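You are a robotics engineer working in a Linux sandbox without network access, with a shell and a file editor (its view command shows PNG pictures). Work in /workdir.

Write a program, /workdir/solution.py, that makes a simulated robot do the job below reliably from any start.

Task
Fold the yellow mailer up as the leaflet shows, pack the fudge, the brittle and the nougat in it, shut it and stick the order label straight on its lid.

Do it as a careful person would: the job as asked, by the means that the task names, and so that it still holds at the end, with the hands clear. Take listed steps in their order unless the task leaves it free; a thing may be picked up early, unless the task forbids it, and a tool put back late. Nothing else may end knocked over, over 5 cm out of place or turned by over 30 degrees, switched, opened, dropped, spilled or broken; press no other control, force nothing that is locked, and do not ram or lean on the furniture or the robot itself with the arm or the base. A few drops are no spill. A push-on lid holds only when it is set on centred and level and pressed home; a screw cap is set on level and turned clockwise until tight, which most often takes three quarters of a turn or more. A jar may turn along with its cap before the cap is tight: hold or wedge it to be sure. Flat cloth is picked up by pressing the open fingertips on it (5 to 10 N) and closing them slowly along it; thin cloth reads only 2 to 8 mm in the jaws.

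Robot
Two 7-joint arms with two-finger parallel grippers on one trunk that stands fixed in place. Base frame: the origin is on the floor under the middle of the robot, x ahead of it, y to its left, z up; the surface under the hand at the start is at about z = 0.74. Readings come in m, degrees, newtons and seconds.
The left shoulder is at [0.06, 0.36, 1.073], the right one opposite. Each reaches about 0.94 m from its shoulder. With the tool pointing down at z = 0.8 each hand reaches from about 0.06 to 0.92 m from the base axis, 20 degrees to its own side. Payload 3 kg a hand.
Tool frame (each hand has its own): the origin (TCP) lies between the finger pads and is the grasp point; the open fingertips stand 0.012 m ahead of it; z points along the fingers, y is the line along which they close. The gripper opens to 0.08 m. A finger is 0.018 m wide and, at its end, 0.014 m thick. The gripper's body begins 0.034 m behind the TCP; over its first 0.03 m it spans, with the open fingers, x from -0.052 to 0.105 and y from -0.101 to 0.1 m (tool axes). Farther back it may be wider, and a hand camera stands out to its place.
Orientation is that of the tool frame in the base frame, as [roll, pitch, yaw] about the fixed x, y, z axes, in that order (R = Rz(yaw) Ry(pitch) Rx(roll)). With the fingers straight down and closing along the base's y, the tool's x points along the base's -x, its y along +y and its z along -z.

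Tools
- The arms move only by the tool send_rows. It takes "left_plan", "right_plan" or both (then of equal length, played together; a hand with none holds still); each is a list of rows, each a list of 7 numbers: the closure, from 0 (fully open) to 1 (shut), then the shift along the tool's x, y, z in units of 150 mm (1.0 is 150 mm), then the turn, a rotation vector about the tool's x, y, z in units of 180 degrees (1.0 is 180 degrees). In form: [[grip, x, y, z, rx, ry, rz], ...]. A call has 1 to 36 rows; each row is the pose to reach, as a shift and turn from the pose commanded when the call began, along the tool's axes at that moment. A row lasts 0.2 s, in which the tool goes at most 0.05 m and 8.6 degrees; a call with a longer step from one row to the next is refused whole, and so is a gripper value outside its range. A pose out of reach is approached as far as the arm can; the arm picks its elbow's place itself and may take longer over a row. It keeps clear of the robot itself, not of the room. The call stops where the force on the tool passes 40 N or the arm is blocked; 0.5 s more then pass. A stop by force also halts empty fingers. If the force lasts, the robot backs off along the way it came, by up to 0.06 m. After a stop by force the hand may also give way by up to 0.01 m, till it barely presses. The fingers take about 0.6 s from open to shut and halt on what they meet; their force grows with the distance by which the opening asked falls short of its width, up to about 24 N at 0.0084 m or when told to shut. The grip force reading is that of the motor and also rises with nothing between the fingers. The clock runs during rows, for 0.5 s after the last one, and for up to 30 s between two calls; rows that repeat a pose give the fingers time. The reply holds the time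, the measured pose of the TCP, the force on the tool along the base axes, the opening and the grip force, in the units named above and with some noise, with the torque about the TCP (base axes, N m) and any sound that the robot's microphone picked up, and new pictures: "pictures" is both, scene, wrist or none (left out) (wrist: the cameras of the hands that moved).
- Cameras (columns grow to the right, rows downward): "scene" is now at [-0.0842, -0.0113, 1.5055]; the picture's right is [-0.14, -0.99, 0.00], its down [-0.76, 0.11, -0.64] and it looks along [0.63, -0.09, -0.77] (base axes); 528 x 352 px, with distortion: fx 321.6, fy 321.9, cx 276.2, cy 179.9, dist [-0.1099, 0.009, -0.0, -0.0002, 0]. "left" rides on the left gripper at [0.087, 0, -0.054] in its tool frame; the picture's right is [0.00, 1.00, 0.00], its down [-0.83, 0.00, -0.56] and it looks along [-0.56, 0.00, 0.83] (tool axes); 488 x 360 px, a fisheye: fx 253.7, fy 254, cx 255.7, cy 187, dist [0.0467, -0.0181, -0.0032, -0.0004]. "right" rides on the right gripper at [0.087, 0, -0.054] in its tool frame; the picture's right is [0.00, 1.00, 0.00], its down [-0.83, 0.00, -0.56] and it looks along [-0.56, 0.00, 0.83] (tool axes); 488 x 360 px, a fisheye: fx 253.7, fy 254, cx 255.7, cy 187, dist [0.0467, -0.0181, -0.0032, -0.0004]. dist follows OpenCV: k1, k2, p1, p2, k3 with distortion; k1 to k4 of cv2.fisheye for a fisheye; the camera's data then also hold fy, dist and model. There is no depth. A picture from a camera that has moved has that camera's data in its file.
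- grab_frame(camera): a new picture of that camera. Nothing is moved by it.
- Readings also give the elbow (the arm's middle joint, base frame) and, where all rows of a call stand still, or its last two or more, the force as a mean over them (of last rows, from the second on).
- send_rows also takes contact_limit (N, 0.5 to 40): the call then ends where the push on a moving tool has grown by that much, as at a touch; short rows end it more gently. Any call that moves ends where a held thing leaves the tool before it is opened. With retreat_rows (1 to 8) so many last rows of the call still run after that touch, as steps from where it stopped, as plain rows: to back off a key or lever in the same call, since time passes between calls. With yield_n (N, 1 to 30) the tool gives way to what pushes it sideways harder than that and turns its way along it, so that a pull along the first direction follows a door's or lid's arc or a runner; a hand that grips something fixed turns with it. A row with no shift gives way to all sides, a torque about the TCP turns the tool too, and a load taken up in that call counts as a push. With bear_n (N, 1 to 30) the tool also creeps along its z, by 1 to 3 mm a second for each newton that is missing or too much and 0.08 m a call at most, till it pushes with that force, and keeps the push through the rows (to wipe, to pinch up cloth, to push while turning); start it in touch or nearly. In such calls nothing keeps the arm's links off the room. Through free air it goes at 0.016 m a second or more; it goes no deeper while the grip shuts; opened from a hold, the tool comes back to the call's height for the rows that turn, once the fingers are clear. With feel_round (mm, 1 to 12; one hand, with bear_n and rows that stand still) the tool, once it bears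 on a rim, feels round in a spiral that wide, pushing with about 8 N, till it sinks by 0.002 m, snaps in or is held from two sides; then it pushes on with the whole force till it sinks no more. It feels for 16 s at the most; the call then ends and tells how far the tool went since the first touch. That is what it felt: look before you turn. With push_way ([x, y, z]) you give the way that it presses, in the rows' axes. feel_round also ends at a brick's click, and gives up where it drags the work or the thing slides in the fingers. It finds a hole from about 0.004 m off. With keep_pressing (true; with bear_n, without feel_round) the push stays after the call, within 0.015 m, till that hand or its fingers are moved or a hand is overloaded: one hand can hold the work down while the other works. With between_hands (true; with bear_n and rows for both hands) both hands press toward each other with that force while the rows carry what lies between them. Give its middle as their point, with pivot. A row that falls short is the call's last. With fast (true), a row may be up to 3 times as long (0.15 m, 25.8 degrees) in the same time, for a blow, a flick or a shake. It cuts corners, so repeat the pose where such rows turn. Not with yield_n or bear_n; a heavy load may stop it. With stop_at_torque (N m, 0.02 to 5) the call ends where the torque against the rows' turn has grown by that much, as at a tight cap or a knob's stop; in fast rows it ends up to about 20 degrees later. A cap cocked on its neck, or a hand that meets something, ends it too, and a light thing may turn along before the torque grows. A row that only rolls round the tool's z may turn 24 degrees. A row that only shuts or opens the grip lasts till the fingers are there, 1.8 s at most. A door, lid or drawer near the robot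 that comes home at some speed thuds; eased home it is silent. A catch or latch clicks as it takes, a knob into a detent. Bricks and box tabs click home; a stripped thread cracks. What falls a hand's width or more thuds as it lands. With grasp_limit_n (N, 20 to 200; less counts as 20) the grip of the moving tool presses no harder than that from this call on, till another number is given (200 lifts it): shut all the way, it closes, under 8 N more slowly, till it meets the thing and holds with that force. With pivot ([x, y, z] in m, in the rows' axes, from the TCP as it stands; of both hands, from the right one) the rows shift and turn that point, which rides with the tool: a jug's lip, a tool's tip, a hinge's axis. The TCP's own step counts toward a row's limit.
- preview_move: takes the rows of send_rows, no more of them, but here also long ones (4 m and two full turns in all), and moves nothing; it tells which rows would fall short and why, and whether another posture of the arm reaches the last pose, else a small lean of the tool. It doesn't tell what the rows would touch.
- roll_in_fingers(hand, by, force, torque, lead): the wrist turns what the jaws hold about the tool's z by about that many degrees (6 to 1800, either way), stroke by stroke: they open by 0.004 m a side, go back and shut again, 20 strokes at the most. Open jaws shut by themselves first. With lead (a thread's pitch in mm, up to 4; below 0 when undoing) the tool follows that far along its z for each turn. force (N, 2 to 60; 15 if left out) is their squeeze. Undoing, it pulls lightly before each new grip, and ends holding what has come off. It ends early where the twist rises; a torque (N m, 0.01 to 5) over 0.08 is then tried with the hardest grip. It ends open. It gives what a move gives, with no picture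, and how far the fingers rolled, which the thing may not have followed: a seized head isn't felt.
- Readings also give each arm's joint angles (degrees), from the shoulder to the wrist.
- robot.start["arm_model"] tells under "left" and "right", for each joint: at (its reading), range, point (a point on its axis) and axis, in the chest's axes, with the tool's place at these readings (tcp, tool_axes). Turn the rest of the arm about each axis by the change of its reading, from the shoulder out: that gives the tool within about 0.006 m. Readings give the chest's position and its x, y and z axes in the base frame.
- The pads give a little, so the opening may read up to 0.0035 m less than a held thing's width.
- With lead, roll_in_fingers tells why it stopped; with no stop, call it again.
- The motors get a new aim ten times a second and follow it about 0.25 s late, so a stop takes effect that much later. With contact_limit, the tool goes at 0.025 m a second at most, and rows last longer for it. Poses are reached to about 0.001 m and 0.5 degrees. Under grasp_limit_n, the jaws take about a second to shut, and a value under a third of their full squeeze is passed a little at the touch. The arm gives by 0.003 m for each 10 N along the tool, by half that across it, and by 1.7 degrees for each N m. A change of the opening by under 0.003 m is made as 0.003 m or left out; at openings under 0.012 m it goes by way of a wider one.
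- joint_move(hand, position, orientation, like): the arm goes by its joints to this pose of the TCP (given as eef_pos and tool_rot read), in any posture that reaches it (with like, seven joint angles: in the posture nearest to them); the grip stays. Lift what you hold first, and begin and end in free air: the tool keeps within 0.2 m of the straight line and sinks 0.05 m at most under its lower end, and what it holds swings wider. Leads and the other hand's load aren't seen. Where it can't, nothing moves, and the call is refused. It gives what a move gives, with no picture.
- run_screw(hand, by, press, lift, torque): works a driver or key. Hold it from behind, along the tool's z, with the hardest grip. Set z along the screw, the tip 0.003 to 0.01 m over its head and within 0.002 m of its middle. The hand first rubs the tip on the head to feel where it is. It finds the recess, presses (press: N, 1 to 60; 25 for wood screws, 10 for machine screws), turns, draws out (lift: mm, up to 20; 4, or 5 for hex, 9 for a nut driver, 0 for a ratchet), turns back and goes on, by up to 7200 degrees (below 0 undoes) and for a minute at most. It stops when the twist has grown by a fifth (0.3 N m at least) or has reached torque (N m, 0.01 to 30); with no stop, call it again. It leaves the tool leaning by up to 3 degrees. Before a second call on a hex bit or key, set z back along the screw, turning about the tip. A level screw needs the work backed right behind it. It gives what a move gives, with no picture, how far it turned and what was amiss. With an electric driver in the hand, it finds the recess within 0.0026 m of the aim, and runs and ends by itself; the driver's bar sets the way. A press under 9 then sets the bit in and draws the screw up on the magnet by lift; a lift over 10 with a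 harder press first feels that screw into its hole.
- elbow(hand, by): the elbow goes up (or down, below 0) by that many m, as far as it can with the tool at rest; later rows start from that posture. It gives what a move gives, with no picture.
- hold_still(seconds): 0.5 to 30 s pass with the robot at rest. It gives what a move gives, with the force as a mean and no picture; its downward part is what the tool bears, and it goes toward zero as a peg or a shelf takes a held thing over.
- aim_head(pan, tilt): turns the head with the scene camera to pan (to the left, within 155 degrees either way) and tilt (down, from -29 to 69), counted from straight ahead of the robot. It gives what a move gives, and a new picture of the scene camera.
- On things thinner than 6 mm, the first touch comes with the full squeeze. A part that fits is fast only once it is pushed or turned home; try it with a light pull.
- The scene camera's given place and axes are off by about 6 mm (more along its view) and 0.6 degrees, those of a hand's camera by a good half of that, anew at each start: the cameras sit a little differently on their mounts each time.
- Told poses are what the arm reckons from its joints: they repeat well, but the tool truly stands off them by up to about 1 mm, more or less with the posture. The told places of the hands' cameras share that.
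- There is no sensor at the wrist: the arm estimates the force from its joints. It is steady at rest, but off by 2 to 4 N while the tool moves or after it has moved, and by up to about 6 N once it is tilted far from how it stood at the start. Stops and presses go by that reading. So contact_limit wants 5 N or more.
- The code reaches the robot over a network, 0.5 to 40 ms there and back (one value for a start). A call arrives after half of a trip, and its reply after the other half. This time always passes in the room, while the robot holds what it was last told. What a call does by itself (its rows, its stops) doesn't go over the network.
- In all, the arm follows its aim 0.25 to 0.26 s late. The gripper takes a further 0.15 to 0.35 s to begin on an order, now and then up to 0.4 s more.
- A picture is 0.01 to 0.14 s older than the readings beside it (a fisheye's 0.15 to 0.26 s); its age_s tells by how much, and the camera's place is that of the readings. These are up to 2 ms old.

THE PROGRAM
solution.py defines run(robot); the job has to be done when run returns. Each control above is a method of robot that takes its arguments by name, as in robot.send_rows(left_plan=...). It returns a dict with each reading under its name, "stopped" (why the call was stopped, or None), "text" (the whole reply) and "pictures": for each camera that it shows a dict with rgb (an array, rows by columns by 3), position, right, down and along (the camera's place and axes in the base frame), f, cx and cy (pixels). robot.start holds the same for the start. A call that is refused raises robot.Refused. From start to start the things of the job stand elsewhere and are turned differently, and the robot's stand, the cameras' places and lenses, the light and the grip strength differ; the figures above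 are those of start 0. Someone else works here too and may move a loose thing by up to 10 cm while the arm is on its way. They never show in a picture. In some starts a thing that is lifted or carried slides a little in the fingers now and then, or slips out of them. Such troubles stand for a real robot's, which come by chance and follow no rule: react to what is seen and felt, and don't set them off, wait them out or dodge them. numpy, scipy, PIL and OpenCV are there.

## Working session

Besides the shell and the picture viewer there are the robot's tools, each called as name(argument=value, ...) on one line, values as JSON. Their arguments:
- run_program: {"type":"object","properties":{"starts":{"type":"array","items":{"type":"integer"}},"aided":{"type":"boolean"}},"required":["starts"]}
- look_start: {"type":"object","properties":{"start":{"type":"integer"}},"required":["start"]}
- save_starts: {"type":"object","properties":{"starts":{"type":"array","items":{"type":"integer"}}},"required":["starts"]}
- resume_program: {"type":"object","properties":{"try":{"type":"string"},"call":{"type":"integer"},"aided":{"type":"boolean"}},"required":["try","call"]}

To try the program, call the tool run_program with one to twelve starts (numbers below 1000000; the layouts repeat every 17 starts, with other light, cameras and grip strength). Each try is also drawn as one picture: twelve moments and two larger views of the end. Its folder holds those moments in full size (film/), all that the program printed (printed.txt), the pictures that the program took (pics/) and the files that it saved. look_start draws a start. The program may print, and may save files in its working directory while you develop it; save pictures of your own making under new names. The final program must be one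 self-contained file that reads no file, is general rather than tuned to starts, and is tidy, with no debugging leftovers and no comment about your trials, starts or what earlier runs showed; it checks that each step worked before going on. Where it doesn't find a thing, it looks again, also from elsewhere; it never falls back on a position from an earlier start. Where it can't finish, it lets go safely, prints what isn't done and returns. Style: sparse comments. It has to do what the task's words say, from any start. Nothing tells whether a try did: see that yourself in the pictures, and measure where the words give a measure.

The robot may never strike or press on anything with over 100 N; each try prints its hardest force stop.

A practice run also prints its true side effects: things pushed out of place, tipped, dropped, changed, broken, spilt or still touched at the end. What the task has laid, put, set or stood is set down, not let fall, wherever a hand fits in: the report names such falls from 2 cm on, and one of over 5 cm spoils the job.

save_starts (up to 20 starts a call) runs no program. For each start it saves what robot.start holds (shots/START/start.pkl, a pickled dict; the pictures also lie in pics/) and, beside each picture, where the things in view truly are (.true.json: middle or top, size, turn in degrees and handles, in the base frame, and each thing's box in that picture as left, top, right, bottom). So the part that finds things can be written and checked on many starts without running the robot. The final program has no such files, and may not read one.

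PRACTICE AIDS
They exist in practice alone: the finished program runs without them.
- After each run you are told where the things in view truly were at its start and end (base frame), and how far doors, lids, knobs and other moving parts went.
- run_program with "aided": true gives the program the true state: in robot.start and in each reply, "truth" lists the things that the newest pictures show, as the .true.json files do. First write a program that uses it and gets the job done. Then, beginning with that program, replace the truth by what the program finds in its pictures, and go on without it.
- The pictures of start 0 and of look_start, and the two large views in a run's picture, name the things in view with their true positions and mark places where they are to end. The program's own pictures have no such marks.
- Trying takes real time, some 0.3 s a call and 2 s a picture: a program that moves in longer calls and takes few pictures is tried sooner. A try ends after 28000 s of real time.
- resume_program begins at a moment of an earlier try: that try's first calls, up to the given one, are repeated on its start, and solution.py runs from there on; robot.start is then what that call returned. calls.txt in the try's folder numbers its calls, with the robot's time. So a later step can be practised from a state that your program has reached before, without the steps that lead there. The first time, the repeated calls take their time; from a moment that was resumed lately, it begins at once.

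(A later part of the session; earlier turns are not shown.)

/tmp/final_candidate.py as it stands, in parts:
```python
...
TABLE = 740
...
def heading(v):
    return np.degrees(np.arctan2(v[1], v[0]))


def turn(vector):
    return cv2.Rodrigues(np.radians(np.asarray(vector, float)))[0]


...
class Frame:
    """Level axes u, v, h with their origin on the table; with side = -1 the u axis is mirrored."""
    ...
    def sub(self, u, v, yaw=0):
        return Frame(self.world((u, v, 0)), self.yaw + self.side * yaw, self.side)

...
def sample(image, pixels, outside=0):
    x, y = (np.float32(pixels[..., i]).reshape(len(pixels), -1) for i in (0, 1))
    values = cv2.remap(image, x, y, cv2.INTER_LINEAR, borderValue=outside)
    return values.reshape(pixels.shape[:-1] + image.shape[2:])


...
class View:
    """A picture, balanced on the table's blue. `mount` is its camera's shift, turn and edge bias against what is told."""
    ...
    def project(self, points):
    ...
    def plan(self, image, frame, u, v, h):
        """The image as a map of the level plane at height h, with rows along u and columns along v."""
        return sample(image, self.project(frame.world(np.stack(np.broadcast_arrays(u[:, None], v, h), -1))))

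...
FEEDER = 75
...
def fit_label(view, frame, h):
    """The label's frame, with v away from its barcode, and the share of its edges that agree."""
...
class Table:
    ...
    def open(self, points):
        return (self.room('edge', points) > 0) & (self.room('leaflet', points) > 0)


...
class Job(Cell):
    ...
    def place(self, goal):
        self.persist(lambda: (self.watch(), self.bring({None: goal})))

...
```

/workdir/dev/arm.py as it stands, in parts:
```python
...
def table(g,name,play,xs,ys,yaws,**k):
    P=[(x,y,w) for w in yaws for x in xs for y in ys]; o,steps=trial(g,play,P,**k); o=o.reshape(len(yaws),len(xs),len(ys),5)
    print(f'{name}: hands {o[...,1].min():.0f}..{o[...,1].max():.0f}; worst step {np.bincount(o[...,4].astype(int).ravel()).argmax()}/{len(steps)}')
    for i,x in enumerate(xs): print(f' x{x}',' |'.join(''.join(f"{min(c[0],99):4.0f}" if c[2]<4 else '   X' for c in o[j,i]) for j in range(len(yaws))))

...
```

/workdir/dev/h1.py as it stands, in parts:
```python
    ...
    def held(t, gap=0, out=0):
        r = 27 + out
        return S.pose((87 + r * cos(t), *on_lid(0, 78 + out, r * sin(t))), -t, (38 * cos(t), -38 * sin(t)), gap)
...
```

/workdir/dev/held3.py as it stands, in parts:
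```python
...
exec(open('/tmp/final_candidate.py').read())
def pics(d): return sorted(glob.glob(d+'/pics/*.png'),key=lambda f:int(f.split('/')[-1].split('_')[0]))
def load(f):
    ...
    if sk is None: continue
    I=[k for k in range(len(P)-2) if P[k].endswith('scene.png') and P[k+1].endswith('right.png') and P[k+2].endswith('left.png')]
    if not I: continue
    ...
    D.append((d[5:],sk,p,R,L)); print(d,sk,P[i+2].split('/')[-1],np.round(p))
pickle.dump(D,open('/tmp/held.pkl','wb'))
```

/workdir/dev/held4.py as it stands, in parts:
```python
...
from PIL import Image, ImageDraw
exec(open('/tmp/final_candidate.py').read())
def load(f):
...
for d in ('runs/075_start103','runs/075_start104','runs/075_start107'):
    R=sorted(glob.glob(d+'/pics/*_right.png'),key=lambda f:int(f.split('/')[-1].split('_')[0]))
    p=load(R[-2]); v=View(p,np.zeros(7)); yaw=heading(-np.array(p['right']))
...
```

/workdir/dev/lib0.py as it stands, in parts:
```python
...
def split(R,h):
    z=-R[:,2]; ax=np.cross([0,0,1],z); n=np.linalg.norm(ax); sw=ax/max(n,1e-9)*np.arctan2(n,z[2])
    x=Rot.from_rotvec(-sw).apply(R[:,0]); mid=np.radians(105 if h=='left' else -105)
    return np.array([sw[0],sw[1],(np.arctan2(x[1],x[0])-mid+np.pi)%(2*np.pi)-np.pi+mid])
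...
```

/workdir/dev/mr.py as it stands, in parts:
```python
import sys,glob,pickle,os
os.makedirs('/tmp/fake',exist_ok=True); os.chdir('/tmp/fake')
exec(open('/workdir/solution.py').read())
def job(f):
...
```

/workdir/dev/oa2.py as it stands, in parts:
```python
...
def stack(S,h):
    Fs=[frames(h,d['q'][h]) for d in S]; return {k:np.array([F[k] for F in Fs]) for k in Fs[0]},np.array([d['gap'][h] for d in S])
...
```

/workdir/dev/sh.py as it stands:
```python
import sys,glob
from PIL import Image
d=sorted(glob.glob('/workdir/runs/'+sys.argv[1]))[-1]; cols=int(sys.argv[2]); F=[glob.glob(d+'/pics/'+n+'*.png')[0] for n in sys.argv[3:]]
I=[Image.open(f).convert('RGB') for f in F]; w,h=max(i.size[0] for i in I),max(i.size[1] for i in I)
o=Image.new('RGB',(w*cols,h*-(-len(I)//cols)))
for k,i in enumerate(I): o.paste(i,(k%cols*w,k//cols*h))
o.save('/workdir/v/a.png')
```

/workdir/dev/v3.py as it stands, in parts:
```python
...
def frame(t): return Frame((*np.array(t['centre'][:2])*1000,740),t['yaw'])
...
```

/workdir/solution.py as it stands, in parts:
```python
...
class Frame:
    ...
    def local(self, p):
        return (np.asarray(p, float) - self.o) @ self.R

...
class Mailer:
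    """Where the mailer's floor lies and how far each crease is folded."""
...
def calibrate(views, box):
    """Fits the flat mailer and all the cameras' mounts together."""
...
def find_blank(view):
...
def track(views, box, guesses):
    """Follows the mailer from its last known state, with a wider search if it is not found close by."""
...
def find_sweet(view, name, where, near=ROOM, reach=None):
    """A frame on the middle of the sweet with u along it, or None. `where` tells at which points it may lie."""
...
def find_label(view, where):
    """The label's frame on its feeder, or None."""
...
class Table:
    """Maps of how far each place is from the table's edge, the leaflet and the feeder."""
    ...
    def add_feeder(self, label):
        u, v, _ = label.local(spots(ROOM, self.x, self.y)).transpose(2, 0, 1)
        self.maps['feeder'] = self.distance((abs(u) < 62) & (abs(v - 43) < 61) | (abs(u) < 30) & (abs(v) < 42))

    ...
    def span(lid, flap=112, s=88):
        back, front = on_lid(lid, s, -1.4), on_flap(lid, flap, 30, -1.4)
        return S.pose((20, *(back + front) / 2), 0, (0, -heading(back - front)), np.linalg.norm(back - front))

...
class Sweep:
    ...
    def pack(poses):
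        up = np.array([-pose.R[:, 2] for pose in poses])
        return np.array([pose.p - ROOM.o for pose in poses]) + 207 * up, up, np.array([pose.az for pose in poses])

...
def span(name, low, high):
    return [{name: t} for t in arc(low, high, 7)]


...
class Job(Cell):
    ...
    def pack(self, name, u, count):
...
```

View /workdir/v/a.png

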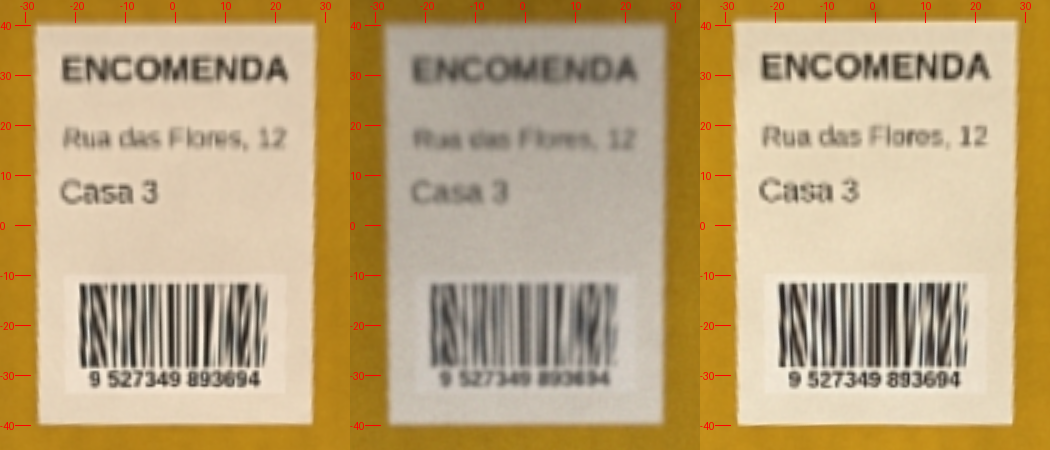

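```bash
cd /workdir; cat > dev/held5.py <<'EOF'
import sys,glob,json,pickle
from PIL import Image, ImageDraw
exec(open('/tmp/final_candidate.py').read())
def pics(d): return sorted(glob.glob(d+'/pics/*.png'),key=lambda f:int(f.split('/')[-1].split('_')[0]))
def load(f):
    j=json.load(open(f[:-4]+'.json')); j['rgb']=np.array(Image.open(f).convert('RGB')); return j
D=pickle.load(open('/tmp/held.pkl','rb')); E=[]
for name,sk,p,R,L in D:
    P=pics('runs/'+name); i=[k for k in range(len(P)-2) if P[k].endswith('scene.png') and P[k+1].endswith('right.png') and P[k+2].endswith('left.png')][-1]
    j=[k for k in range(i) if P[k].endswith('right.png') and P[k-1].endswith('scene.png') and P[k-2].endswith('right.png') and P[k-3].endswith('scene.png') and P[k+1].endswith('scene.png') and P[k+2].endswith('left.png')][-1]-2
    q=load(P[j]); v=View(q,np.zeros(7)); F,share=fit_label(v,Frame((*v.place[:2],TABLE),heading(-np.array(q['right']))).sub(0,47),FEEDER)
    print(name,P[j].split('/')[-1],round(share,2)); E.append((name,sk,p,R,L,q,F.o,F.yaw))
pickle.dump(E,open('/tmp/held2.pkl','wb'))
EOF
python dev/held5.py | tr '\n' ';'; cat > dev/held6.py <<'EOF'
import sys,glob,json,pickle
from PIL import Image, ImageDraw
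exec(open('/tmp/final_candidate.py').read())
E=pickle.load(open('/tmp/held2.pkl','rb')); tiles=[]; out=[]
for name,sk,p,R,L,q,o,yaw in E:
    v=View(q,np.zeros(7)); F=Frame(o,yaw); V=View(L,np.zeros(7))
    face=cv2.GaussianBlur(v.plan(v.rgb.mean(2),F,np.arange(-26,26.1,.5),np.arange(-24,38.1,.5),FEEDER),(0,0),2)
    Rl=R@turn((0,-52,0)); x,z=np.arange(-30,70,.5),np.arange(-20,110,.5)
    seen=sample(V.rgb.mean(2),V.project(p+np.stack(np.broadcast_arrays(x[:,None],0,z),-1)@Rl.T))
    best=None
    for flip in (1,-1):
        T=np.ascontiguousarray(face[::flip]); m=cv2.matchTemplate(seen,T,cv2.TM_CCOEFF_NORMED); _,s,_,at=cv2.minMaxLoc(m)
        try: c,W=cv2.findTransformECC(T,seen,np.float32([[1,0,at[0]],[0,1,at[1]]]),cv2.MOTION_AFFINE)
        except cv2.error: c,W=0,np.zeros((2,3))
        if best is None or c>best[0]: best=c,W,flip,s,at
    c,W,flip,s,at=best; ang=np.degrees(np.arctan2(W[0,1],W[1,1])); shear=np.degrees(np.arctan2(-W[1,0],W[0,0])); mid=W@(face.shape[1]/2,face.shape[0]/2,1)/2+(-20,-30)
    print(name,'skew %5.1f'%sk,'flip',flip,'ncc %.2f ecc %.2f'%(s,c),'rows %5.1f cols %5.1f'%(ang,shear),'scale %.2f %.2f'%(W[0,0],W[1,1]),np.round(mid)); out.append((sk,ang,shear,c))
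out=np.array(out); out=out[out[:,3]>.6]; print(np.corrcoef(out[:,:3].T)[0]); 
for cols in ([1],[2],[1,2]):
    A=np.c_[out[:,cols],np.ones(len(out))]; k=np.linalg.lstsq(A,out[:,0],rcond=None)[0]; print(cols,k,(A@k-out[:,0]).std(),out[:,0].std())
EOF
echo; python dev/held6.py
```

```text
073_start17 641_right.png 0.77;073_start19 626_right.png 0.7;073_start20 638_right.png 0.67;073_start23 594_right.png 0.48;073_start27 673_right.png 0.48;073_start77 649_right.png 0.48;074_start18 678_right.png 0.95;074_start25 634_right.png 0.79;074_start30 772_right.png 0.88;074_start32 649_right.png 0.67;074_start33 703_right.png 0.57;074_start39 670_right.png 0.97;074_start41 594_right.png 0.97;074_start44 691_right.png 0.51;074_start45 622_right.png 0.59;074_start46 572_right.png 0.49;074_start48 683_right.png 0.97;075_start101 655_right.png 0.46;075_start102 596_right.png 0.47;075_start103 634_right.png 0.98;075_start104 667_right.png 0.93;075_start105 613_right.png 0.84;075_start106 606_right.png 0.51;075_start107 649_right.png 0.96;075_start108 610_right.png 0.48;075_start109 651_right.png 0.96;075_start110 638_right.png 0.5;
073_start17 skew  -2.0 flip 1 ncc 0.71 ecc 0.74 rows   0.1 cols  -3.8 scale 0.94 1.00 [53. 19.]
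073_start19 skew   0.4 flip -1 ncc 0.75 ecc 0.94 rows  -1.7 cols -10.7 scale 1.05 0.99 [49. 12.]
073_start20 skew   0.9 flip 1 ncc 0.64 ecc 0.70 rows  -1.4 cols  -6.7 scale 1.00 0.98 [44. 23.]
073_start23 skew   0.6 flip -1 ncc 0.58 ecc 0.94 rows  -0.6 cols  -7.6 scale 0.90 0.86 [48. 26.]
073_start27 skew   0.8 flip -1 ncc 0.76 ecc 0.88 rows  -0.4 cols  -7.9 scale 1.02 0.99 [48. 31.]
073_start77 skew  -0.3 flip -1 ncc 0.75 ecc 0.92 rows  -0.7 cols  -8.6 scale 0.95 0.91 [46. 24.]
074_start18 skew  -1.1 flip -1 ncc 0.63 ecc 0.82 rows   0.6 cols  -7.6 scale 1.06 1.02 [51. 12.]
074_start25 skew  -1.9 flip -1 ncc 0.69 ecc 0.80 rows  -0.9 cols  -6.9 scale 0.98 0.94 [44. 25.]
074_start30 skew  -0.2 flip 1 ncc 0.63 ecc 0.65 rows  -1.7 cols   0.4 scale 0.99 0.95 [50. 27.]
074_start32 skew  -0.0 flip -1 ncc 0.67 ecc 0.83 rows  -0.2 cols  -8.5 scale 1.04 0.99 [43. 23.]
074_start33 skew   1.0 flip 1 ncc 0.58 ecc 0.65 rows  -1.3 cols  -6.3 scale 1.04 1.02 [42.  9.]
074_start39 skew   0.3 flip -1 ncc 0.61 ecc 0.74 rows  -1.2 cols  -7.4 scale 0.97 0.96 [49. 22.]
074_start41 skew   0.9 flip 1 ncc 0.70 ecc 0.81 rows  -2.8 cols  -7.8 scale 0.96 0.93 [50. 33.]
074_start44 skew  -0.6 flip -1 ncc 0.66 ecc 0.80 rows  -1.1 cols  -9.2 scale 0.98 0.96 [47. 10.]
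074_start45 skew  -0.2 flip -1 ncc 0.77 ecc 0.87 rows  -2.2 cols  -9.1 scale 1.00 0.98 [43. 18.]
074_start46 skew  -0.2 flip -1 ncc 0.64 ecc 0.89 rows  -0.1 cols  -7.6 scale 1.11 1.07 [48. 13.]
074_start48 skew   0.9 flip -1 ncc 0.72 ecc 0.93 rows  -2.2 cols  -8.8 scale 0.96 0.91 [50. 31.]
075_start101 skew  -0.4 flip 1 ncc 0.57 ecc 0.60 rows  -1.9 cols  -3.9 scale 0.99 0.94 [49. 17.]
075_start102 skew  -2.5 flip 1 ncc 0.67 ecc 0.81 rows  -2.5 cols  -7.8 scale 1.11 1.06 [48. 19.]
075_start103 skew   0.4 flip -1 ncc 0.69 ecc 0.89 rows   0.3 cols  -7.2 scale 0.96 0.92 [56. 34.]
075_start104 skew   0.6 flip -1 ncc 0.59 ecc 0.84 rows  -0.5 cols  -8.3 scale 1.14 1.13 [43.  1.]
075_start105 skew   3.2 flip 1 ncc 0.47 ecc 0.49 rows   2.8 cols  -5.5 scale 0.92 1.12 [52. 15.]
075_start106 skew   1.2 flip 1 ncc 0.63 ecc 0.65 rows   0.8 cols  -0.7 scale 0.96 0.98 [50. 15.]
075_start107 skew   0.5 flip -1 ncc 0.72 ecc 0.87 rows  -0.6 cols  -7.7 scale 1.05 1.00 [44. 12.]
075_start108 skew  -0.6 flip -1 ncc 0.76 ecc 0.91 rows  -1.5 cols  -9.4 scale 0.98 0.94 [48. 22.]
075_start109 skew  -0.1 flip 1 ncc 0.69 ecc 0.78 rows  -1.7 cols  -8.0 scale 1.02 0.99 [43. 14.]
075_start110 skew   0.6 flip -1 ncc 0.69 ecc 0.93 rows  -1.8 cols  -9.1 scale 0.94 0.91 [45. 23.]
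[ 1.         -0.0120582  -0.01219156]
[1] [-0.0124956  -0.03674149] 0.9642037147103766 0.9642738200324636
[2] [-0.00479075 -0.05897834] 0.964202155351262 0.9642738200324636
[1, 2] [-0.0094704  -0.00366745 -0.06043358] 0.9641658240485831 0.9642738200324636
```

```bash
cd /workdir; ./mk; R=074 ./fk 18 45 2>&1 | cut -c1-400; ./mkfinal; diff /tmp/final_candidate.py solution.py
```

```text
== 18: 12 [543,84,-164] right 0.0 f b 14 [543,69,-86] 0.6 f f b n  time 935 joint moves 31 
== 45: 8 [583,-29,14] left 0.0 f n 18 [538,31,-88] 0.0 f b b n  time 937 joint moves 31 
unused: ['run']
290a291,294
>     def above(self, h):
>         points = np.vstack([face[0] for face in self.faces()])
>         return points[points[:, 2] > TABLE + h]
> 
1052a1057,1062
> def intrusion(pose, points):
>     """How far, seen from above, the points lie inside the outline of an upright hand's body and camera."""
>     x, y, _ = ((points - pose.p) @ pose.R).T
>     return np.maximum(np.minimum(31 - abs(x), 101 - abs(y)), np.minimum(79 - abs(x - 26), 30 - abs(y))).max(initial=-999)
> 
> 
1333,1334c1343
<         card = np.vstack([face[0] for face in self.box.faces()])
<         card = card[card[:, 2] > TABLE + 8]
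---
>         card, walls = self.box.above(8), self.box.above(40)
1342c1351
<                 cost += excess(-np.linalg.norm(points[:, None] - card, axis=2).min(), -30, 6)
---
>                 cost += excess(-np.linalg.norm(points[:, None] - card, axis=2).min(), -30, 6) + excess(intrusion(pose, walls), -8, 1.5)
1351d1359
<         self.locate(name)
1390a1399
>                 self.locate(name)
1581a1591,1606
>     def make_room(self, name, u):
>         """Finds a sweet and, if it lies too close to a wall for the hand, drags the mailer away from it."""
>         def crowding(shift):
>             return min(intrusion(sweet_grip(F, F.yaw + turned, 7, 80), walls + shift) for turned in (0, 180))
>         self.locate(name)
>         B, F, walls = self.box.frame, self.sweets[name], self.box.above(40)
>         if crowding(0) < -12:
>             return
>         shifts = spots(ROOM, np.arange(-60, 76, 15), np.arange(-165, 166, 15)).reshape(-1, 3) - ROOM.o
>         sweep = Sweep(lambda a, B: (a.go('left', clamp(B, -1)), put_in(a, B, 'left', u)), self.box.folds)
>         cost = (sweep.cost(self.table, B.o + shifts, B.yaw) + np.linalg.norm(shifts, axis=1) / 60 +
>                 excess(np.array([crowding(shift) for shift in shifts]), -30, 5) +
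>                 sum(excess(-np.max(abs(B.local(G.o - shifts)[:, :2]) - (96, 60), 1), -55, 8) for G in self.sweets.values()))
>         self.move_mailer(('left', -1), [B, Frame(B.o + shifts[cost.argmin()], B.yaw)])
>         self.locate(name)
> 
1583c1608
<         for _ in range(5):
---
>         for _ in range(7):
1586a1612
>                 self.make_room(name, u)
1605a1632
>         self.place(lid_gestures(self.box.folds))
```

run_program(starts=[100,111])

```text
start 100: the program ran to its end; ended at 1043 s after 679 calls; force stops 2, the hardest at 40 N; side effects: none; picture: runs/076_start100/film.png
truly, at the start (base frame, m): yellow mailer middle [0.508, -0.095, 0.741], turned 21.0 degrees; fudge middle [0.407, 0.266, 0.748], turned -147.0 degrees; yellow mailer inside top [0.506, -0.091, 0.743], turned 21.0 degrees; brittle middle [0.647, 0.191, 0.748], turned -97.0 degrees; nougat middle [0.67, 0.103, 0.748], turned -178.0 degrees; order label middle [0.586, -0.423, 0.815], turned -99.0 degrees; label feeder middle [0.629, -0.43, 0.777], turned -99.0 degrees; yellow mailer front wall middle [0.54, -0.177, 0.741], turned to 0.0 degrees (shut 90.0, open 0.0); yellow mailer right front ear middle [0.653, -0.132, 0.741], turned to -0.0 degrees (shut 90.0, open 0.0); yellow mailer left front ear middle [0.427, -0.221, 0.741], turned to -0.0 degrees (shut 90.0, open 0.0); yellow mailer tuck flap middle [0.413, 0.146, 0.741], turned to -0.0 degrees (shut 90.0, open 0.0); yellow mailer right lid wing middle [0.545, 0.109, 0.741], turned to 0.0 degrees (shut 90.0, open 0.0); yellow mailer right outer wall middle [0.627, -0.048, 0.741], turned to -0.0 degrees (shut 90.0, open 0.0); yellow mailer right wall top middle [0.658, -0.036, 0.741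], turned to 0.0 degrees (shut 90.0, open 0.0); yellow mailer lid middle [0.444, 0.068, 0.741], turned to -0.0 degrees (shut 90.0, open 0.0); yellow mailer left outer wall middle [0.389, -0.142, 0.741], turned to -0.0 degrees (shut 90.0, open 0.0)
truly, at the end (base frame, m): order label middle [0.539, 0.001, 0.8], turned -88.0 degrees; label feeder middle [0.629, -0.43, 0.777], turned -99.0 degrees; yellow mailer left wall top middle [0.532, 0.119, 0.801], turned to 89.7 degrees (shut 90.0, open 0.0)
truly, parts that move: yellow mailer front wall turns from 90 (shut) to 0 (open) degrees: 0 at the start, 0 to 155.7 on the way, 89.4 at the end; yellow mailer right front ear turns from 90 (shut) to 0 (open) degrees: -0 at the start, -61.3 to 144.2 on the way, 89.5 at the end; yellow mailer left front ear turns from 90 (shut) to 0 (open) degrees: -0 at the start, -61.3 to 145.6 on the way, 89.5 at the end; yellow mailer tuck flap turns from 90 (shut) to 0 (open) degrees: -0 at the start, -1.5 to 109.1 on the way, 88 at the end; yellow mailer right lid wing turns from 90 (shut) to 0 (open) degrees: 0 at the start, 0 to 156.9 on the way, 89 at the end; yellow mailer right outer wall turns from 90 (shut) to 0 (open) degrees: -0 at the start, -0 to 90.5 on the way, 89.5 at the end; yellow mailer right wall top turns from 90 (shut) to 0 (open) degrees: 0 at the start, 0 to 91.5 on the way, 90.1 at the end; yellow mailer lid turns from 90 (shut) to 0 (open) degrees: -0 at the start, -27.1 to 91.5 on the way, 91.5 at the end
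Trying again at 41 s: missed the grip

start 111: the program ran to its end; ended at 1041 s after 691 calls; force stops 0; side effects: none; picture: runs/076_start111/film.png
truly, at the start (base frame, m): yellow mailer middle [0.629, -0.001, 0.741], turned -172.0 degrees; fudge middle [0.499, 0.239, 0.748], turned 129.0 degrees; yellow mailer inside top [0.629, -0.005, 0.743], turned -172.0 degrees; brittle middle [0.656, 0.316, 0.748], turned -70.0 degrees; nougat middle [0.496, 0.387, 0.748], turned 102.0 degrees; order label middle [0.46, -0.359, 0.815], turned -112.0 degrees; yellow mailer right lid wing middle [0.547, -0.192, 0.741], turned to 0.0 degrees (shut 90.0, open 0.0); yellow mailer right back ear middle [0.522, -0.105, 0.741], turned to 0.0 degrees (shut 90.0, open 0.0); yellow mailer lid middle [0.654, -0.175, 0.741], turned to -0.0 degrees (shut 90.0, open 0.0); label feeder middle [0.5, -0.376, 0.777], turned -112.0 degrees; yellow mailer tuck flap middle [0.666, -0.257, 0.741], turned to -0.0 degrees (shut 90.0, open 0.0); yellow mailer back wall middle [0.642, -0.089, 0.741], turned to -0.0 degrees (shut 90.0, open 0.0); yellow mailer right outer wall middle [0.502, -0.02, 0.741], turned to -0.0 degrees (shut 90.0, open 0.0); yellow mailer right wall top middle [0.469, -0.025, 0.741], turned to 0.0 degrees (shut 90.0, open 0.0); yellow mailer right inner wall middle [0.437, -0.029, 0.741], turned to 0.0 degrees (shut 90.0, open 0.0); yellow mailer left lid wing middle [0.762, -0.16, 0.741], turned to 0.0 degrees (shut 90.0, open 0.0)
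truly, at the end (base frame, m): order label middle [0.565, 0.013, 0.8], turned -87.0 degrees; label feeder middle [0.5, -0.376, 0.777], turned -112.0 degrees; yellow mailer left wall top middle [0.555, 0.128, 0.801], turned to 89.9 degrees (shut 90.0, open 0.0)
truly, parts that move: yellow mailer right lid wing turns from 90 (shut) to 0 (open) degrees: 0 at the start, -0.2 to 158.2 on the way, 91.7 at the end; yellow mailer right back ear turns from 90 (shut) to 0 (open) degrees: 0 at the start, -50.6 to 130.6 on the way, 89.5 at the end; yellow mailer lid turns from 90 (shut) to 0 (open) degrees: -0 at the start, -27.5 to 91.5 on the way, 91.5 at the end; yellow mailer tuck flap turns from 90 (shut) to 0 (open) degrees: -0 at the start, -1.7 to 110.5 on the way, 88 at the end; yellow mailer back wall turns from 90 (shut) to 0 (open) degrees: -0 at the start, -0 to 153.8 on the way, 90.8 at the end; yellow mailer right outer wall turns from 90 (shut) to 0 (open) degrees: -0 at the start, -0 to 90.5 on the way, 89.5 at the end; yellow mailer right wall top turns from 90 (shut) to 0 (open) degrees: 0 at the start, -0.1 to 98.1 on the way, 90 at the end; yellow mailer right inner wall turns from 90 (shut) to 0 (open) degrees: 0 at the start, 0 to 107.3 on the way, 89.3 at the end
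```

```bash
cd /workdir; cp solution.py /tmp/final_076.py; rm -rf /tmp/src_076; cp -r src /tmp/src_076; ls runs/075_start111/pics | grep png | sort -n | head -12 | tr '\n' ' '; echo; awk '$2>640 && $2<700' runs/075_start111/calls.txt | tr '\n' ';'; echo; ls runs/075_start111/pics | grep png | sort -n | awk -F_ '$1>440 && $1<520' | tr '\n' ' '; echo;  awk '$2>625 && $2<725' runs/075_start100/calls.txt | tr '\n' ';'; grep -n "^def calibrate" -A28 src/b_vision.py; grep -n "^def track" -A25 src/b_vision.py
```

```text
000_left.png 000_right.png 000_scene.png 004_scene.png 007_left.png 008_right.png 013_left.png 014_right.png 018_left.png 019_right.png 022_scene.png 030_scene.png 
434 640.6 s hold_still;435 640.6 s grab_frame;436 640.7 s grab_frame;437 640.8 s grab_frame;438 642.1 s hold_still;439 642.2 s grab_frame;440 642.3 s grab_frame;441 644.2 s send_rows;442 646.5 s send_rows;443 648.3 s joint_move;444 649.6 s send_rows;445 650.6 s hold_still;446 650.7 s grab_frame;447 652.0 s send_rows;448 653.4 s send_rows;449 655.1 s send_rows;450 656.0 s send_rows;451 659.2 s send_rows;452 660.8 s hold_still;453 664.7 s send_rows;454 665.6 s send_rows;455 666.6 s send_rows;456 667.4 s joint_move;457 668.5 s send_rows;458 670.0 s send_rows;459 672.9 s joint_move;460 674.0 s hold_still;461 674.0 s grab_frame;462 674.1 s grab_frame;463 674.1 s grab_frame;464 677.4 s send_rows;465 678.6 s send_rows;466 679.7 s hold_still;467 679.7 s grab_frame;468 680.7 s send_rows;469 681.6 s send_rows;470 682.6 s send_rows;471 683.6 s hold_still;472 683.6 s grab_frame;473 683.7 s grab_frame;474 683.8 s grab_frame;475 685.1 s hold_still;476 685.2 s grab_frame;477 685.2 s grab_frame;478 687.7 s send_rows;479 689.0 s send_rows;480 690.2 s joint_move;481 692.3 s send_rows;482 693.3 s hold_still;483 693.4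 s grab_frame;484 694.7 s send_rows;485 696.1 s send_rows;
444_scene.png 445_left.png 446_right.png 448_scene.png 449_left.png 455_left.png 466_left.png 469_scene.png 470_left.png 471_right.png 473_scene.png 474_left.png 480_left.png 495_scene.png 496_left.png 497_right.png 501_left.png 506_scene.png 507_left.png 508_right.png 510_scene.png 511_left.png 517_left.png 
412 625.2 s hold_still;413 625.3 s grab_frame;414 625.4 s grab_frame;415 627.2 s send_rows;416 630.1 s send_rows;417 631.7 s joint_move;418 633.0 s send_rows;419 634.0 s hold_still;420 634.1 s grab_frame;421 635.4 s send_rows;422 636.7 s send_rows;423 638.4 s send_rows;424 640.0 s hold_still;425 643.7 s send_rows;426 644.6 s send_rows;427 646.2 s joint_move;428 647.4 s send_rows;429 648.7 s send_rows;430 649.9 s joint_move;431 650.9 s hold_still;432 650.9 s grab_frame;433 651.0 s grab_frame;434 651.1 s grab_frame;435 654.3 s send_rows;436 656.2 s send_rows;437 657.2 s hold_still;438 657.2 s grab_frame;439 658.2 s send_rows;440 659.2 s send_rows;441 660.1 s send_rows;442 661.1 s hold_still;443 661.2 s grab_frame;444 661.2 s grab_frame;445 661.3 s grab_frame;446 662.6 s hold_still;447 662.7 s grab_frame;448 662.8 s grab_frame;449 664.4 s send_rows;450 667.5 s send_rows;451 669.5 s send_rows;452 670.6 s hold_still;453 670.6 s grab_frame;454 672.0 s send_rows;455 673.3 s send_rows;456 675.2 s send_rows;457 676.2 s send_rows;458 676.9 s send_rows;459 680.4 s send_rows;460 681.6 s send_rows;461 683.1 s send_rows;462 684.6 s hold_still;463 689.1 s send_rows;464 690.0 s send_rows;465 691.0 s joint_move;466 692.1 s send_rows;467 693.6 s send_rows;468 696.6 s joint_move;469 697.6 s hold_still;470 697.6 s grab_frame;471 697.7 s grab_frame;472 697.8 s grab_frame;473 701.0 s send_rows;474 702.1 s send_rows;475 703.1 s hold_still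;476 703.2 s grab_frame;477 704.2 s send_rows;478 705.1 s send_rows;479 706.0 s send_rows;480 707.1 s hold_still;481 707.1 s grab_frame;482 707.2 s grab_frame;483 707.3 s grab_frame;484 708.6 s hold_still;485 708.6 s grab_frame;486 708.7 s grab_frame;487 711.1 s send_rows;488 712.2 s send_rows;489 713.8 s joint_move;490 715.1 s send_rows;491 716.2 s hold_still;492 716.2 s grab_frame;493 717.7 s send_rows;494 721.6 s send_rows;495 722.5 s send_rows;496 723.5 s joint_move;497 724.6 s send_rows;204:def calibrate(views, box):
205-    """Fits the flat mailer and all the cameras' mounts together."""
206-    mounts = list({id(view.mount): view.mount for view in views}.values())
207-    spread = [(4, 4, 4, 0.5, 0.5, 0.5, 0.3)] * len(mounts)
208-
209-    def faces(x):
210-        for mount, values in zip(mounts, x[3:].reshape(-1, 7)):
211-            mount[:] = values
212-        return Mailer(Frame((*x[:2], TABLE), x[2])).faces()
213-    start = np.r_[box.frame.o[:2], box.frame.yaw, np.zeros(7 * len(mounts))]
214-    x, _, share = fit(views, faces, start, np.r_[30, 30, 10, np.ravel(spread)], CARD, card_images, (16, 10, 6, 4, 3, 3))
215-    return Mailer(Frame((*x[:2], TABLE), x[2])), share
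216-
217-
218-def find_blank(view):
219-    x, y = np.arange(100, 1000, 5.), np.arange(-700, 700, 5.)
220-    blobs, count = ndimage.label(ndimage.binary_opening(view.plan(view.yellow, ROOM, x, y, CARD) > 0.5, iterations=2))
221-    sizes = np.bincount(blobs.ravel(), minlength=2)[1:] * 25
222-    if sizes.max() < 40000:
223-        return None
224-    i, j = np.mean(np.nonzero(blobs == sizes.argmax() + 1), 1)
225-    return slide([view], Mailer(Frame((x[0] + 5 * i, y[0] + 5 * j - 50, TABLE), 0)), 45, 180)
226-
227-
228-def track(views, box, guesses):
229-    """Follows the mailer from its last known state, with a wider search if it is not found close by."""
230-    loose = {**dict.fromkeys(box.folds, 2), **{name: 15 for guess in guesses for name in guess[0]}}
231-    best = box, -1
232-
228:def track(views, box, guesses):
229-    """Follows the mailer from its last known state, with a wider search if it is not found close by."""
230-    loose = {**dict.fromkeys(box.folds, 2), **{name: 15 for guess in guesses for name in guess[0]}}
231-    best = box, -1
232-
233-    def choose(box):
234-        for guess in guesses:
235-            box = max((box.but(folds=folds) for folds in guess), key=lambda b: sum(view.match(b.faces()) for view in views))
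236-        return box
237-    box = choose(box)
238-    for reach, swing in ((0, 0), (30, 6), (135, 42)):
239-        found = refine(views, choose(slide(views, box, reach, swing)) if reach else box, loose)
240-        best = max(best, found, key=lambda pair: pair[1])
241-        if best[1] > 0.8:
242-            break
243-    return best
```

View /workdir/runs/076_start100/film.png

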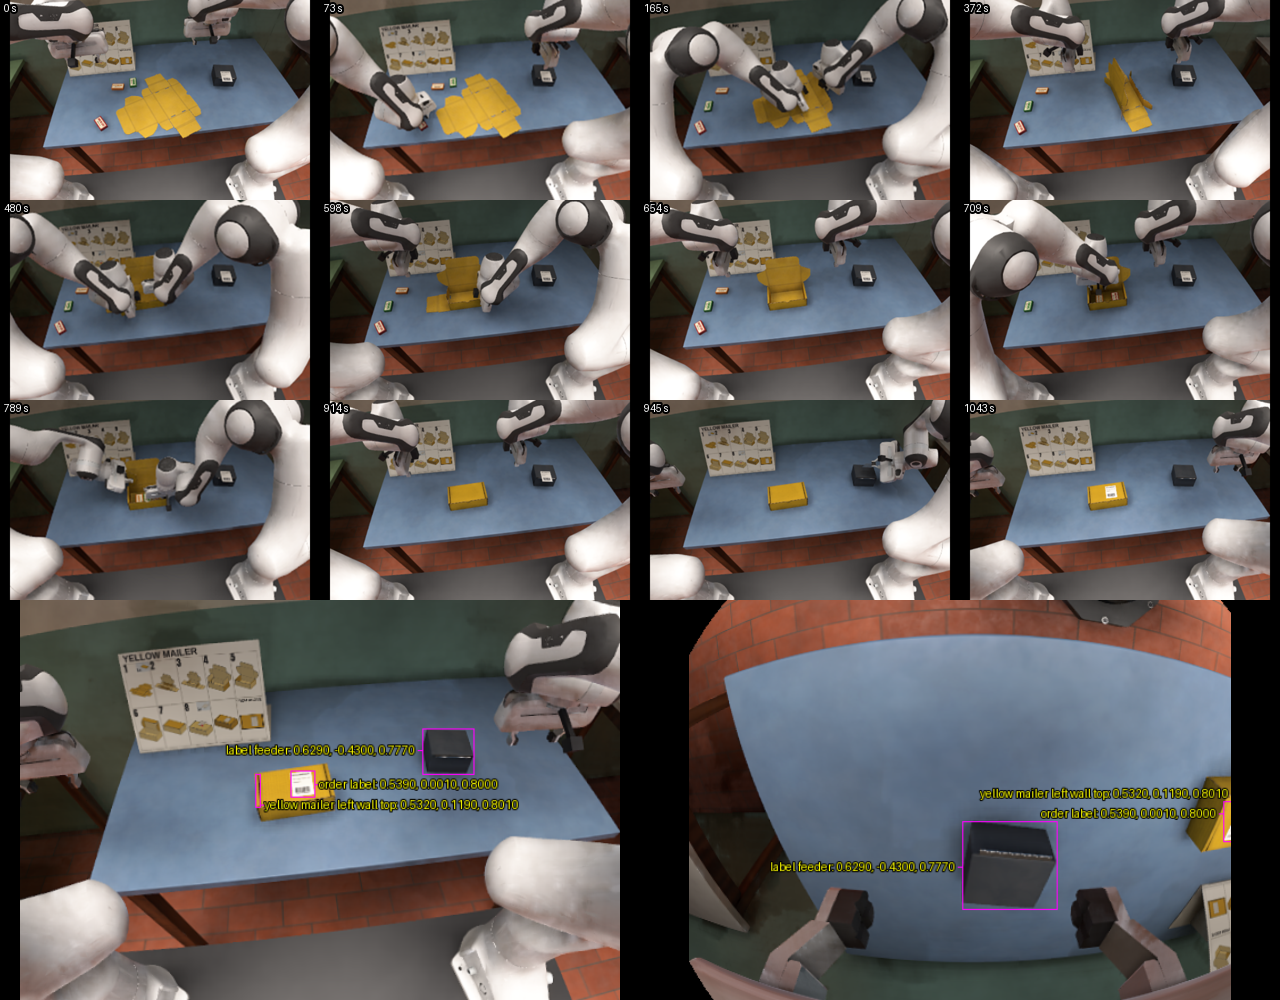

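```bash
cd /workdir; ls -l --time-style=full-iso runs/076_start100/{solution.py,film.png,pics/000_scene.png} runs/076_start111/film.png | awk '{print $7,$9}'; ./mk; cat > dev/rs.py <<'EOF'
import sys,glob,json,pickle,os
from PIL import Image
os.chdir('/tmp/fake'); exec(open('/workdir/solution.py').read())
d='/workdir/runs/075_start111/pics/'
def load(n):
    f=glob.glob(d+n+'*.png')[0]; j=json.load(open(f[:-4]+'.json')); j['rgb']=np.array(Image.open(f).convert('RGB')); return j
mounts={k:np.zeros(7) for k in ('scene','left','right')}
V=lambda n:View(load(n),mounts[n.split('_')[1]])
views=[V(n) for n in '004_scene 007_left 008_right 013_left 014_right 018_left 019_right'.split()]
box,share=calibrate(views,find_blank(views[0])); table=Table(views[0],box); label=find_label(views[0],table.open); table.add_feeder(label); print(share)
folds={k:90. for k in box.folds if k not in ('lid','flap',('wing',1),('wing',-1))}
w=[V(n) for n in ('469_scene','470_left','471_right')]
box,share=track(w,Mailer(Frame((550,25,TABLE),-88),folds),[span('lid',-21,14)]); print(share,box.frame.o,box.frame.yaw,box.folds['lid'])
F=find_sweet(V('474_left'),'nougat',table.open) or find_sweet(V('473_scene'),'nougat',table.open); print(box.frame.local(F.o),F.yaw-box.frame.yaw)
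S=dict(maps=table.maps,box=(box.frame.o,box.frame.yaw),folds=box.folds,label=(label.o,label.yaw),sweets={'nougat':(F.o,F.yaw)},mounts=mounts)
import base64,zlib
S['maps']={k:np.float16(v) for k,v in S['maps'].items()}
open('/workdir/dev/rs_add.py','w').write(f"""
import base64,zlib
SAVED=pickle.loads(zlib.decompress(base64.b64decode({base64.b64encode(zlib.compress(pickle.dumps(S)))!r})))
SAVED['maps']={{k:np.float32(v) for k,v in SAVED['maps'].items()}}
FIRST,LAST=4,5
Job.pack_sweets=lambda c:c.pack('nougat',0,3)
""")
EOF
python dev/rs.py; ./mk dev/rs_add.py; ls -l solution.py
```

```text
00:00:00.000000000 runs/076_start100/film.png
00:00:00.000000000 runs/076_start100/pics/000_scene.png
23:07:03.279217702 runs/076_start100/solution.py
00:00:00.000000000 runs/076_start111/film.png
0.9940476190476191
0.9894736842105263 [557.15184601  37.24114817 740.        ] -87.70347811624714 -1.6541499269346391
[-349.09105387  -51.20449658    0.        ] 187.70347811624714
-rw-r--r-- 1 agent agent 288577 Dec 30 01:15 solution.py
```

```bash
cd /workdir; python dev/sh.py 075_start111 3 455_left 466_left 473_scene 474_left 480_left 495_scene; for n in 455_left 466_left 473_scene 474_left 480_left 495_scene; do python -c "
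import json;j=json.load(open('runs/075_start111/pics/$n.json'));print('$n',{k:v for k,v in j.items() if k in('position','time_s','call')})"; done
```

```text
455_left {'position': [0.6206, 0.4947, 0.9058]}
466_left {'position': [0.4645, 0.0654, 0.9037]}
473_scene {'position': [-0.0825, -0.0027, 1.5069]}
474_left {'position': [0.4646, 0.0654, 0.9038]}
480_left {'position': [0.4762, 0.4687, 0.9061]}
495_scene {'position': [-0.0824, -0.0027, 1.5069]}
```

View /workdir/v/a.png

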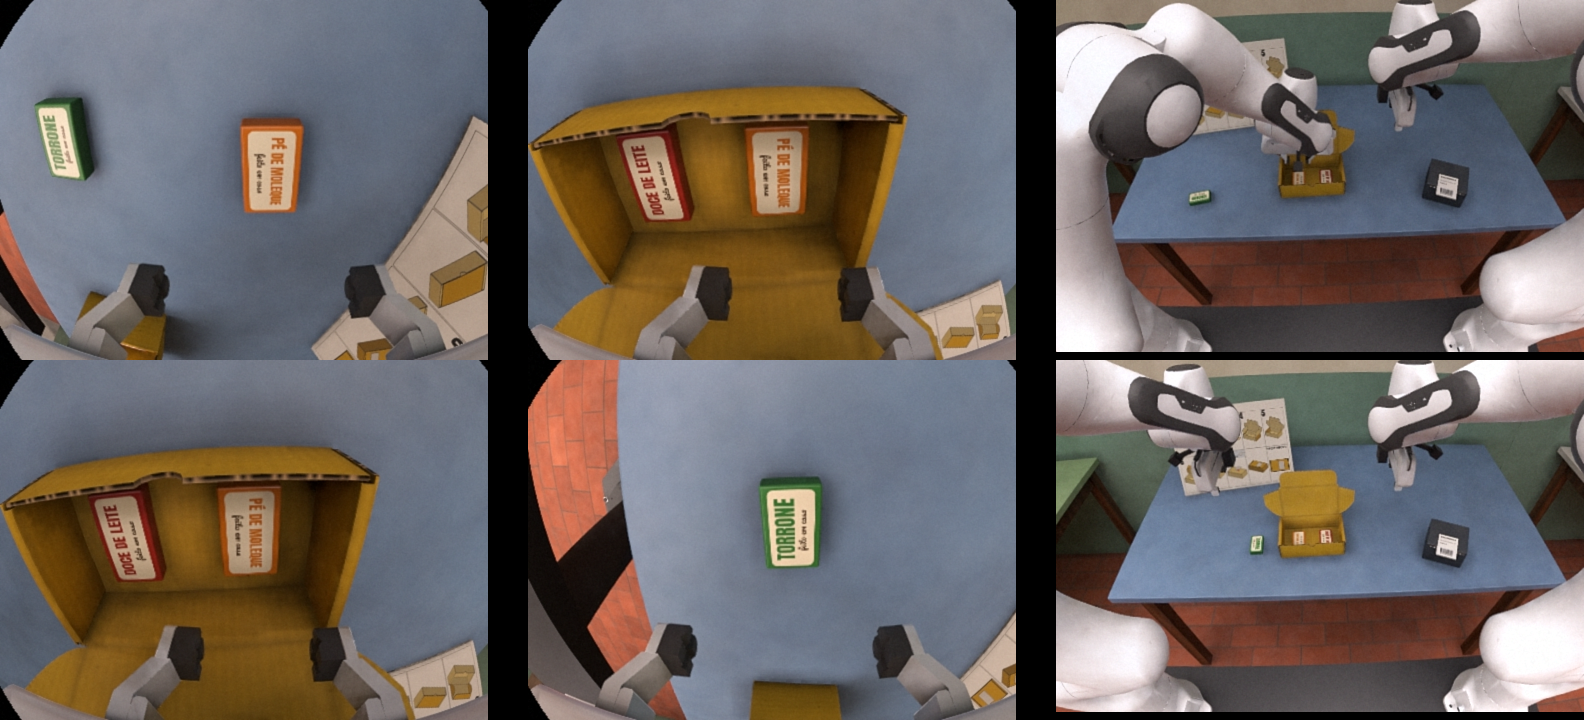

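resume_program(try="075_start111", call=467)

```text
start 111: the program ran to its end; ended at 917 s after 159 calls; force stops 1, the hardest at 40 N; side effects: none; picture: runs/077_start111/film.png
truly, at the start (base frame, m): yellow mailer middle [0.629, -0.001, 0.741], turned -172.0 degrees; fudge middle [0.499, 0.239, 0.748], turned 129.0 degrees; yellow mailer inside top [0.629, -0.005, 0.743], turned -172.0 degrees; brittle middle [0.656, 0.316, 0.748], turned -70.0 degrees; nougat middle [0.496, 0.387, 0.748], turned 102.0 degrees; order label middle [0.46, -0.359, 0.815], turned -112.0 degrees; yellow mailer right lid wing middle [0.547, -0.192, 0.741], turned to 0.0 degrees (shut 90.0, open 0.0); yellow mailer right back ear middle [0.522, -0.105, 0.741], turned to 0.0 degrees (shut 90.0, open 0.0); yellow mailer lid middle [0.654, -0.175, 0.741], turned to -0.0 degrees (shut 90.0, open 0.0); label feeder middle [0.5, -0.376, 0.777], turned -112.0 degrees; yellow mailer tuck flap middle [0.666, -0.257, 0.741], turned to -0.0 degrees (shut 90.0, open 0.0); yellow mailer back wall middle [0.642, -0.089, 0.741], turned to -0.0 degrees (shut 90.0, open 0.0); yellow mailer right outer wall middle [0.502, -0.02, 0.741], turned to -0.0 degrees (shut 90.0, open 0.0); yellow mailer right wall top middle [0.469, -0.025, 0.741], turned to 0.0 degrees (shut 90.0, open 0.0); yellow mailer right inner wall middle [0.437, -0.029, 0.741], turned to 0.0 degrees (shut 90.0, open 0.0); yellow mailer left lid wing middle [0.762, -0.16, 0.741], turned to 0.0 degrees (shut 90.0, open 0.0)
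truly, at the end (base frame, m): order label middle [0.46, -0.359, 0.815], turned -112.0 degrees; label feeder middle [0.5, -0.376, 0.777], turned -112.0 degrees
truly, parts that move: yellow mailer right lid wing turns from 90 (shut) to 0 (open) degrees: 0 at the start, -0.1 to 158.6 on the way, 91.2 at the end; yellow mailer right back ear turns from 90 (shut) to 0 (open) degrees: 0 at the start, -47 to 129.4 on the way, 89.5 at the end; yellow mailer lid turns from 90 (shut) to 0 (open) degrees: -0 at the start, -27.9 to 91.2 on the way, 91.2 at the end; yellow mailer tuck flap turns from 90 (shut) to 0 (open) degrees: -0 at the start, -1.8 to 110.7 on the way, 88.4 at the end; yellow mailer back wall turns from 90 (shut) to 0 (open) degrees: -0 at the start, -0 to 152.8 on the way, 91.1 at the end; yellow mailer right outer wall turns from 90 (shut) to 0 (open) degrees: -0 at the start, -0 to 90.5 on the way, 89.5 at the end; yellow mailer right wall top turns from 90 (shut) to 0 (open) degrees: 0 at the start, -0.1 to 97.9 on the way, 89.7 at the end; yellow mailer right inner wall turns from 90 (shut) to 0 (open) degrees: 0 at the start, 0 to 107.1 on the way, 89.6 at the end
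```

```bash
cd /workdir; ./mkfinal; cmp solution.py /tmp/final_076.py && echo "final restored"; cut -c1-190 runs/077_start111/log.txt | grep -v "^\(beside\|turned\|squeezed\|l70\|l88\|open\|span\|home\)" | head -50
```

```text
unused: ['run']
final restored
look#1 call 7 t=683.6 rt=3262 share=0.96 [557,37,-88]
plan rt=3268 room 1 [557,-23,-88] room 1.0 now 24.5
look#2 call 19 t=697.1 rt=3299 share=0.98 [557,35,-88]
== pinch_front('left', -1, 8, 0) 697.1    L[440,108,92] F[0.0,-1.4,0.1] g40.0/0 l[28,12,6,148,19,16,-72] r[-16,-30,-3,155,-2,56,-18]
dragged 701.6    L[494,51,45] F[-0.5,-0.7,-0.1] g2.9/26
look#3 call 29 t=708.2 rt=3348 share=1.00 [556,-19,-88]
sweet#4 nougat [542,212,0.0]
gripped 720.8    L[542,212,19] F[-0.3,-0.9,-0.5] g38.1/10
in 727.1    L[552,-19,33] F[0.9,1.8,-0.1] g38.1/9
count 3.14
#### pack the sweets done, call 49, t=731.2, rt=3423
look#6 call 55 t=735.4 rt=3439 share=0.99 [556,-19,-88]
look#7 call 63 t=742.8 rt=3464 share=0.97 [558,-19,-87]
== pinch_side(1,) 742.8    R[504,-117,112] F[-0.6,0.1,0.8] g49.9/0 l[8,0,8,130,0,51,-73] r[4,15,20,141,-42,15,61]
== turn_wing(-1, -2, 1) 751.2    L[612,176,220] F[0.3,0.7,0.8] g70.1/0 R[527,-115,47] F[-1.0,-0.5,8.3] g9.6/26 l[-19,14,34,124,23,39,-89] r[12,28,10,133,-55,11,72]
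pinched 754.6    L[613,105,150] F[-2.5,-0.9,-0.4] g2.6/26 R[528,-115,47] F[-0.5,0.0,7.6] g9.6/26
== squeeze_wing(-1,) 773.3    L[622,165,175] F[-0.3,-1.2,-0.4] g55.4/0 R[527,-116,47] F[0.9,-0.1,5.2] g9.6/26 l[-37,33,45,121,62,48,-134] r[12,28,10,133,-56,10,72]
look#8 call 88 t=789.4 rt=3898 share=0.98 [556,-18,-87] l=-3/nan llw=90/nan
look#9 call 96 t=801.2 rt=3933 share=0.99 [557,-19,-87]
== pinch_side(-1,) 801.2    L[495,75,112] F[-0.6,-0.8,1.7] g49.6/0 l[0,19,30,137,-50,22,76] r[-1,-2,14,132,1,50,-78]
== turn_wing(1, -3, 0) 809.2    L[516,73,47] F[-3.3,-0.7,10] g9.6/27 R[635,-208,220] F[-1.1,0.4,1.4] g69.4/0 l[7,30,21,129,-62,19,86] r[-20,17,31,118,20,46,-96]
pinched 812.5    L[517,73,47] F[-0.6,-2.2,5.8] g9.6/26 R[626,-138,150] F[-2.0,2.1,1.7] g2.9/26
== squeeze_wing(1,) 832.0    L[516,74,47] F[-2.3,1.1,8.6] g9.6/26 R[638,-196,175] F[-0.5,2.8,1.7] g56.0/0 l[7,30,20,130,-62,19,85] r[-35,35,40,115,54,56,-132]
look#10 call 121 t=848.9 rt=4343 share=0.99 [555,-21,-87] l=-2/nan rlw=91/nan
== bend_flap(1, -3, -1) 853.8    L[516,74,46] F[0.0,2.1,7.8] g9.6/26 l[7,30,20,129,-62,19,85] r[6,24,24,97,-8,66,-61]
pinched 857.4    L[516,74,46] F[-1.1,3.0,10] g9.6/26 R[627,-66,217] F[-1.1,1.2,2.1] g2.9/26
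bent 860.9    L[517,73,46] F[2.1,1.5,8.3] g9.6/26 R[641,-65,167] F[-1.2,1.9,8.5] g2.9/26
look#11 call 134 t=871.8 rt=4533 share=0.97 [555,-21,-87] l=-11/nan tf=60/nan
== shut_lid(1, -12) 878.1    L[516,73,46] F[-0.8,1.9,5.6] g9.6/26 l[7,30,20,129,-62,18,85] r[11,38,22,78,-8,78,-61]
look#12 call 154 t=909.5 rt=4771 share=0.99 [555,-20,-87] l=115/nan tf=83/nan
#### shut the mailer done, call 154, t=909.5, rt=4771
```

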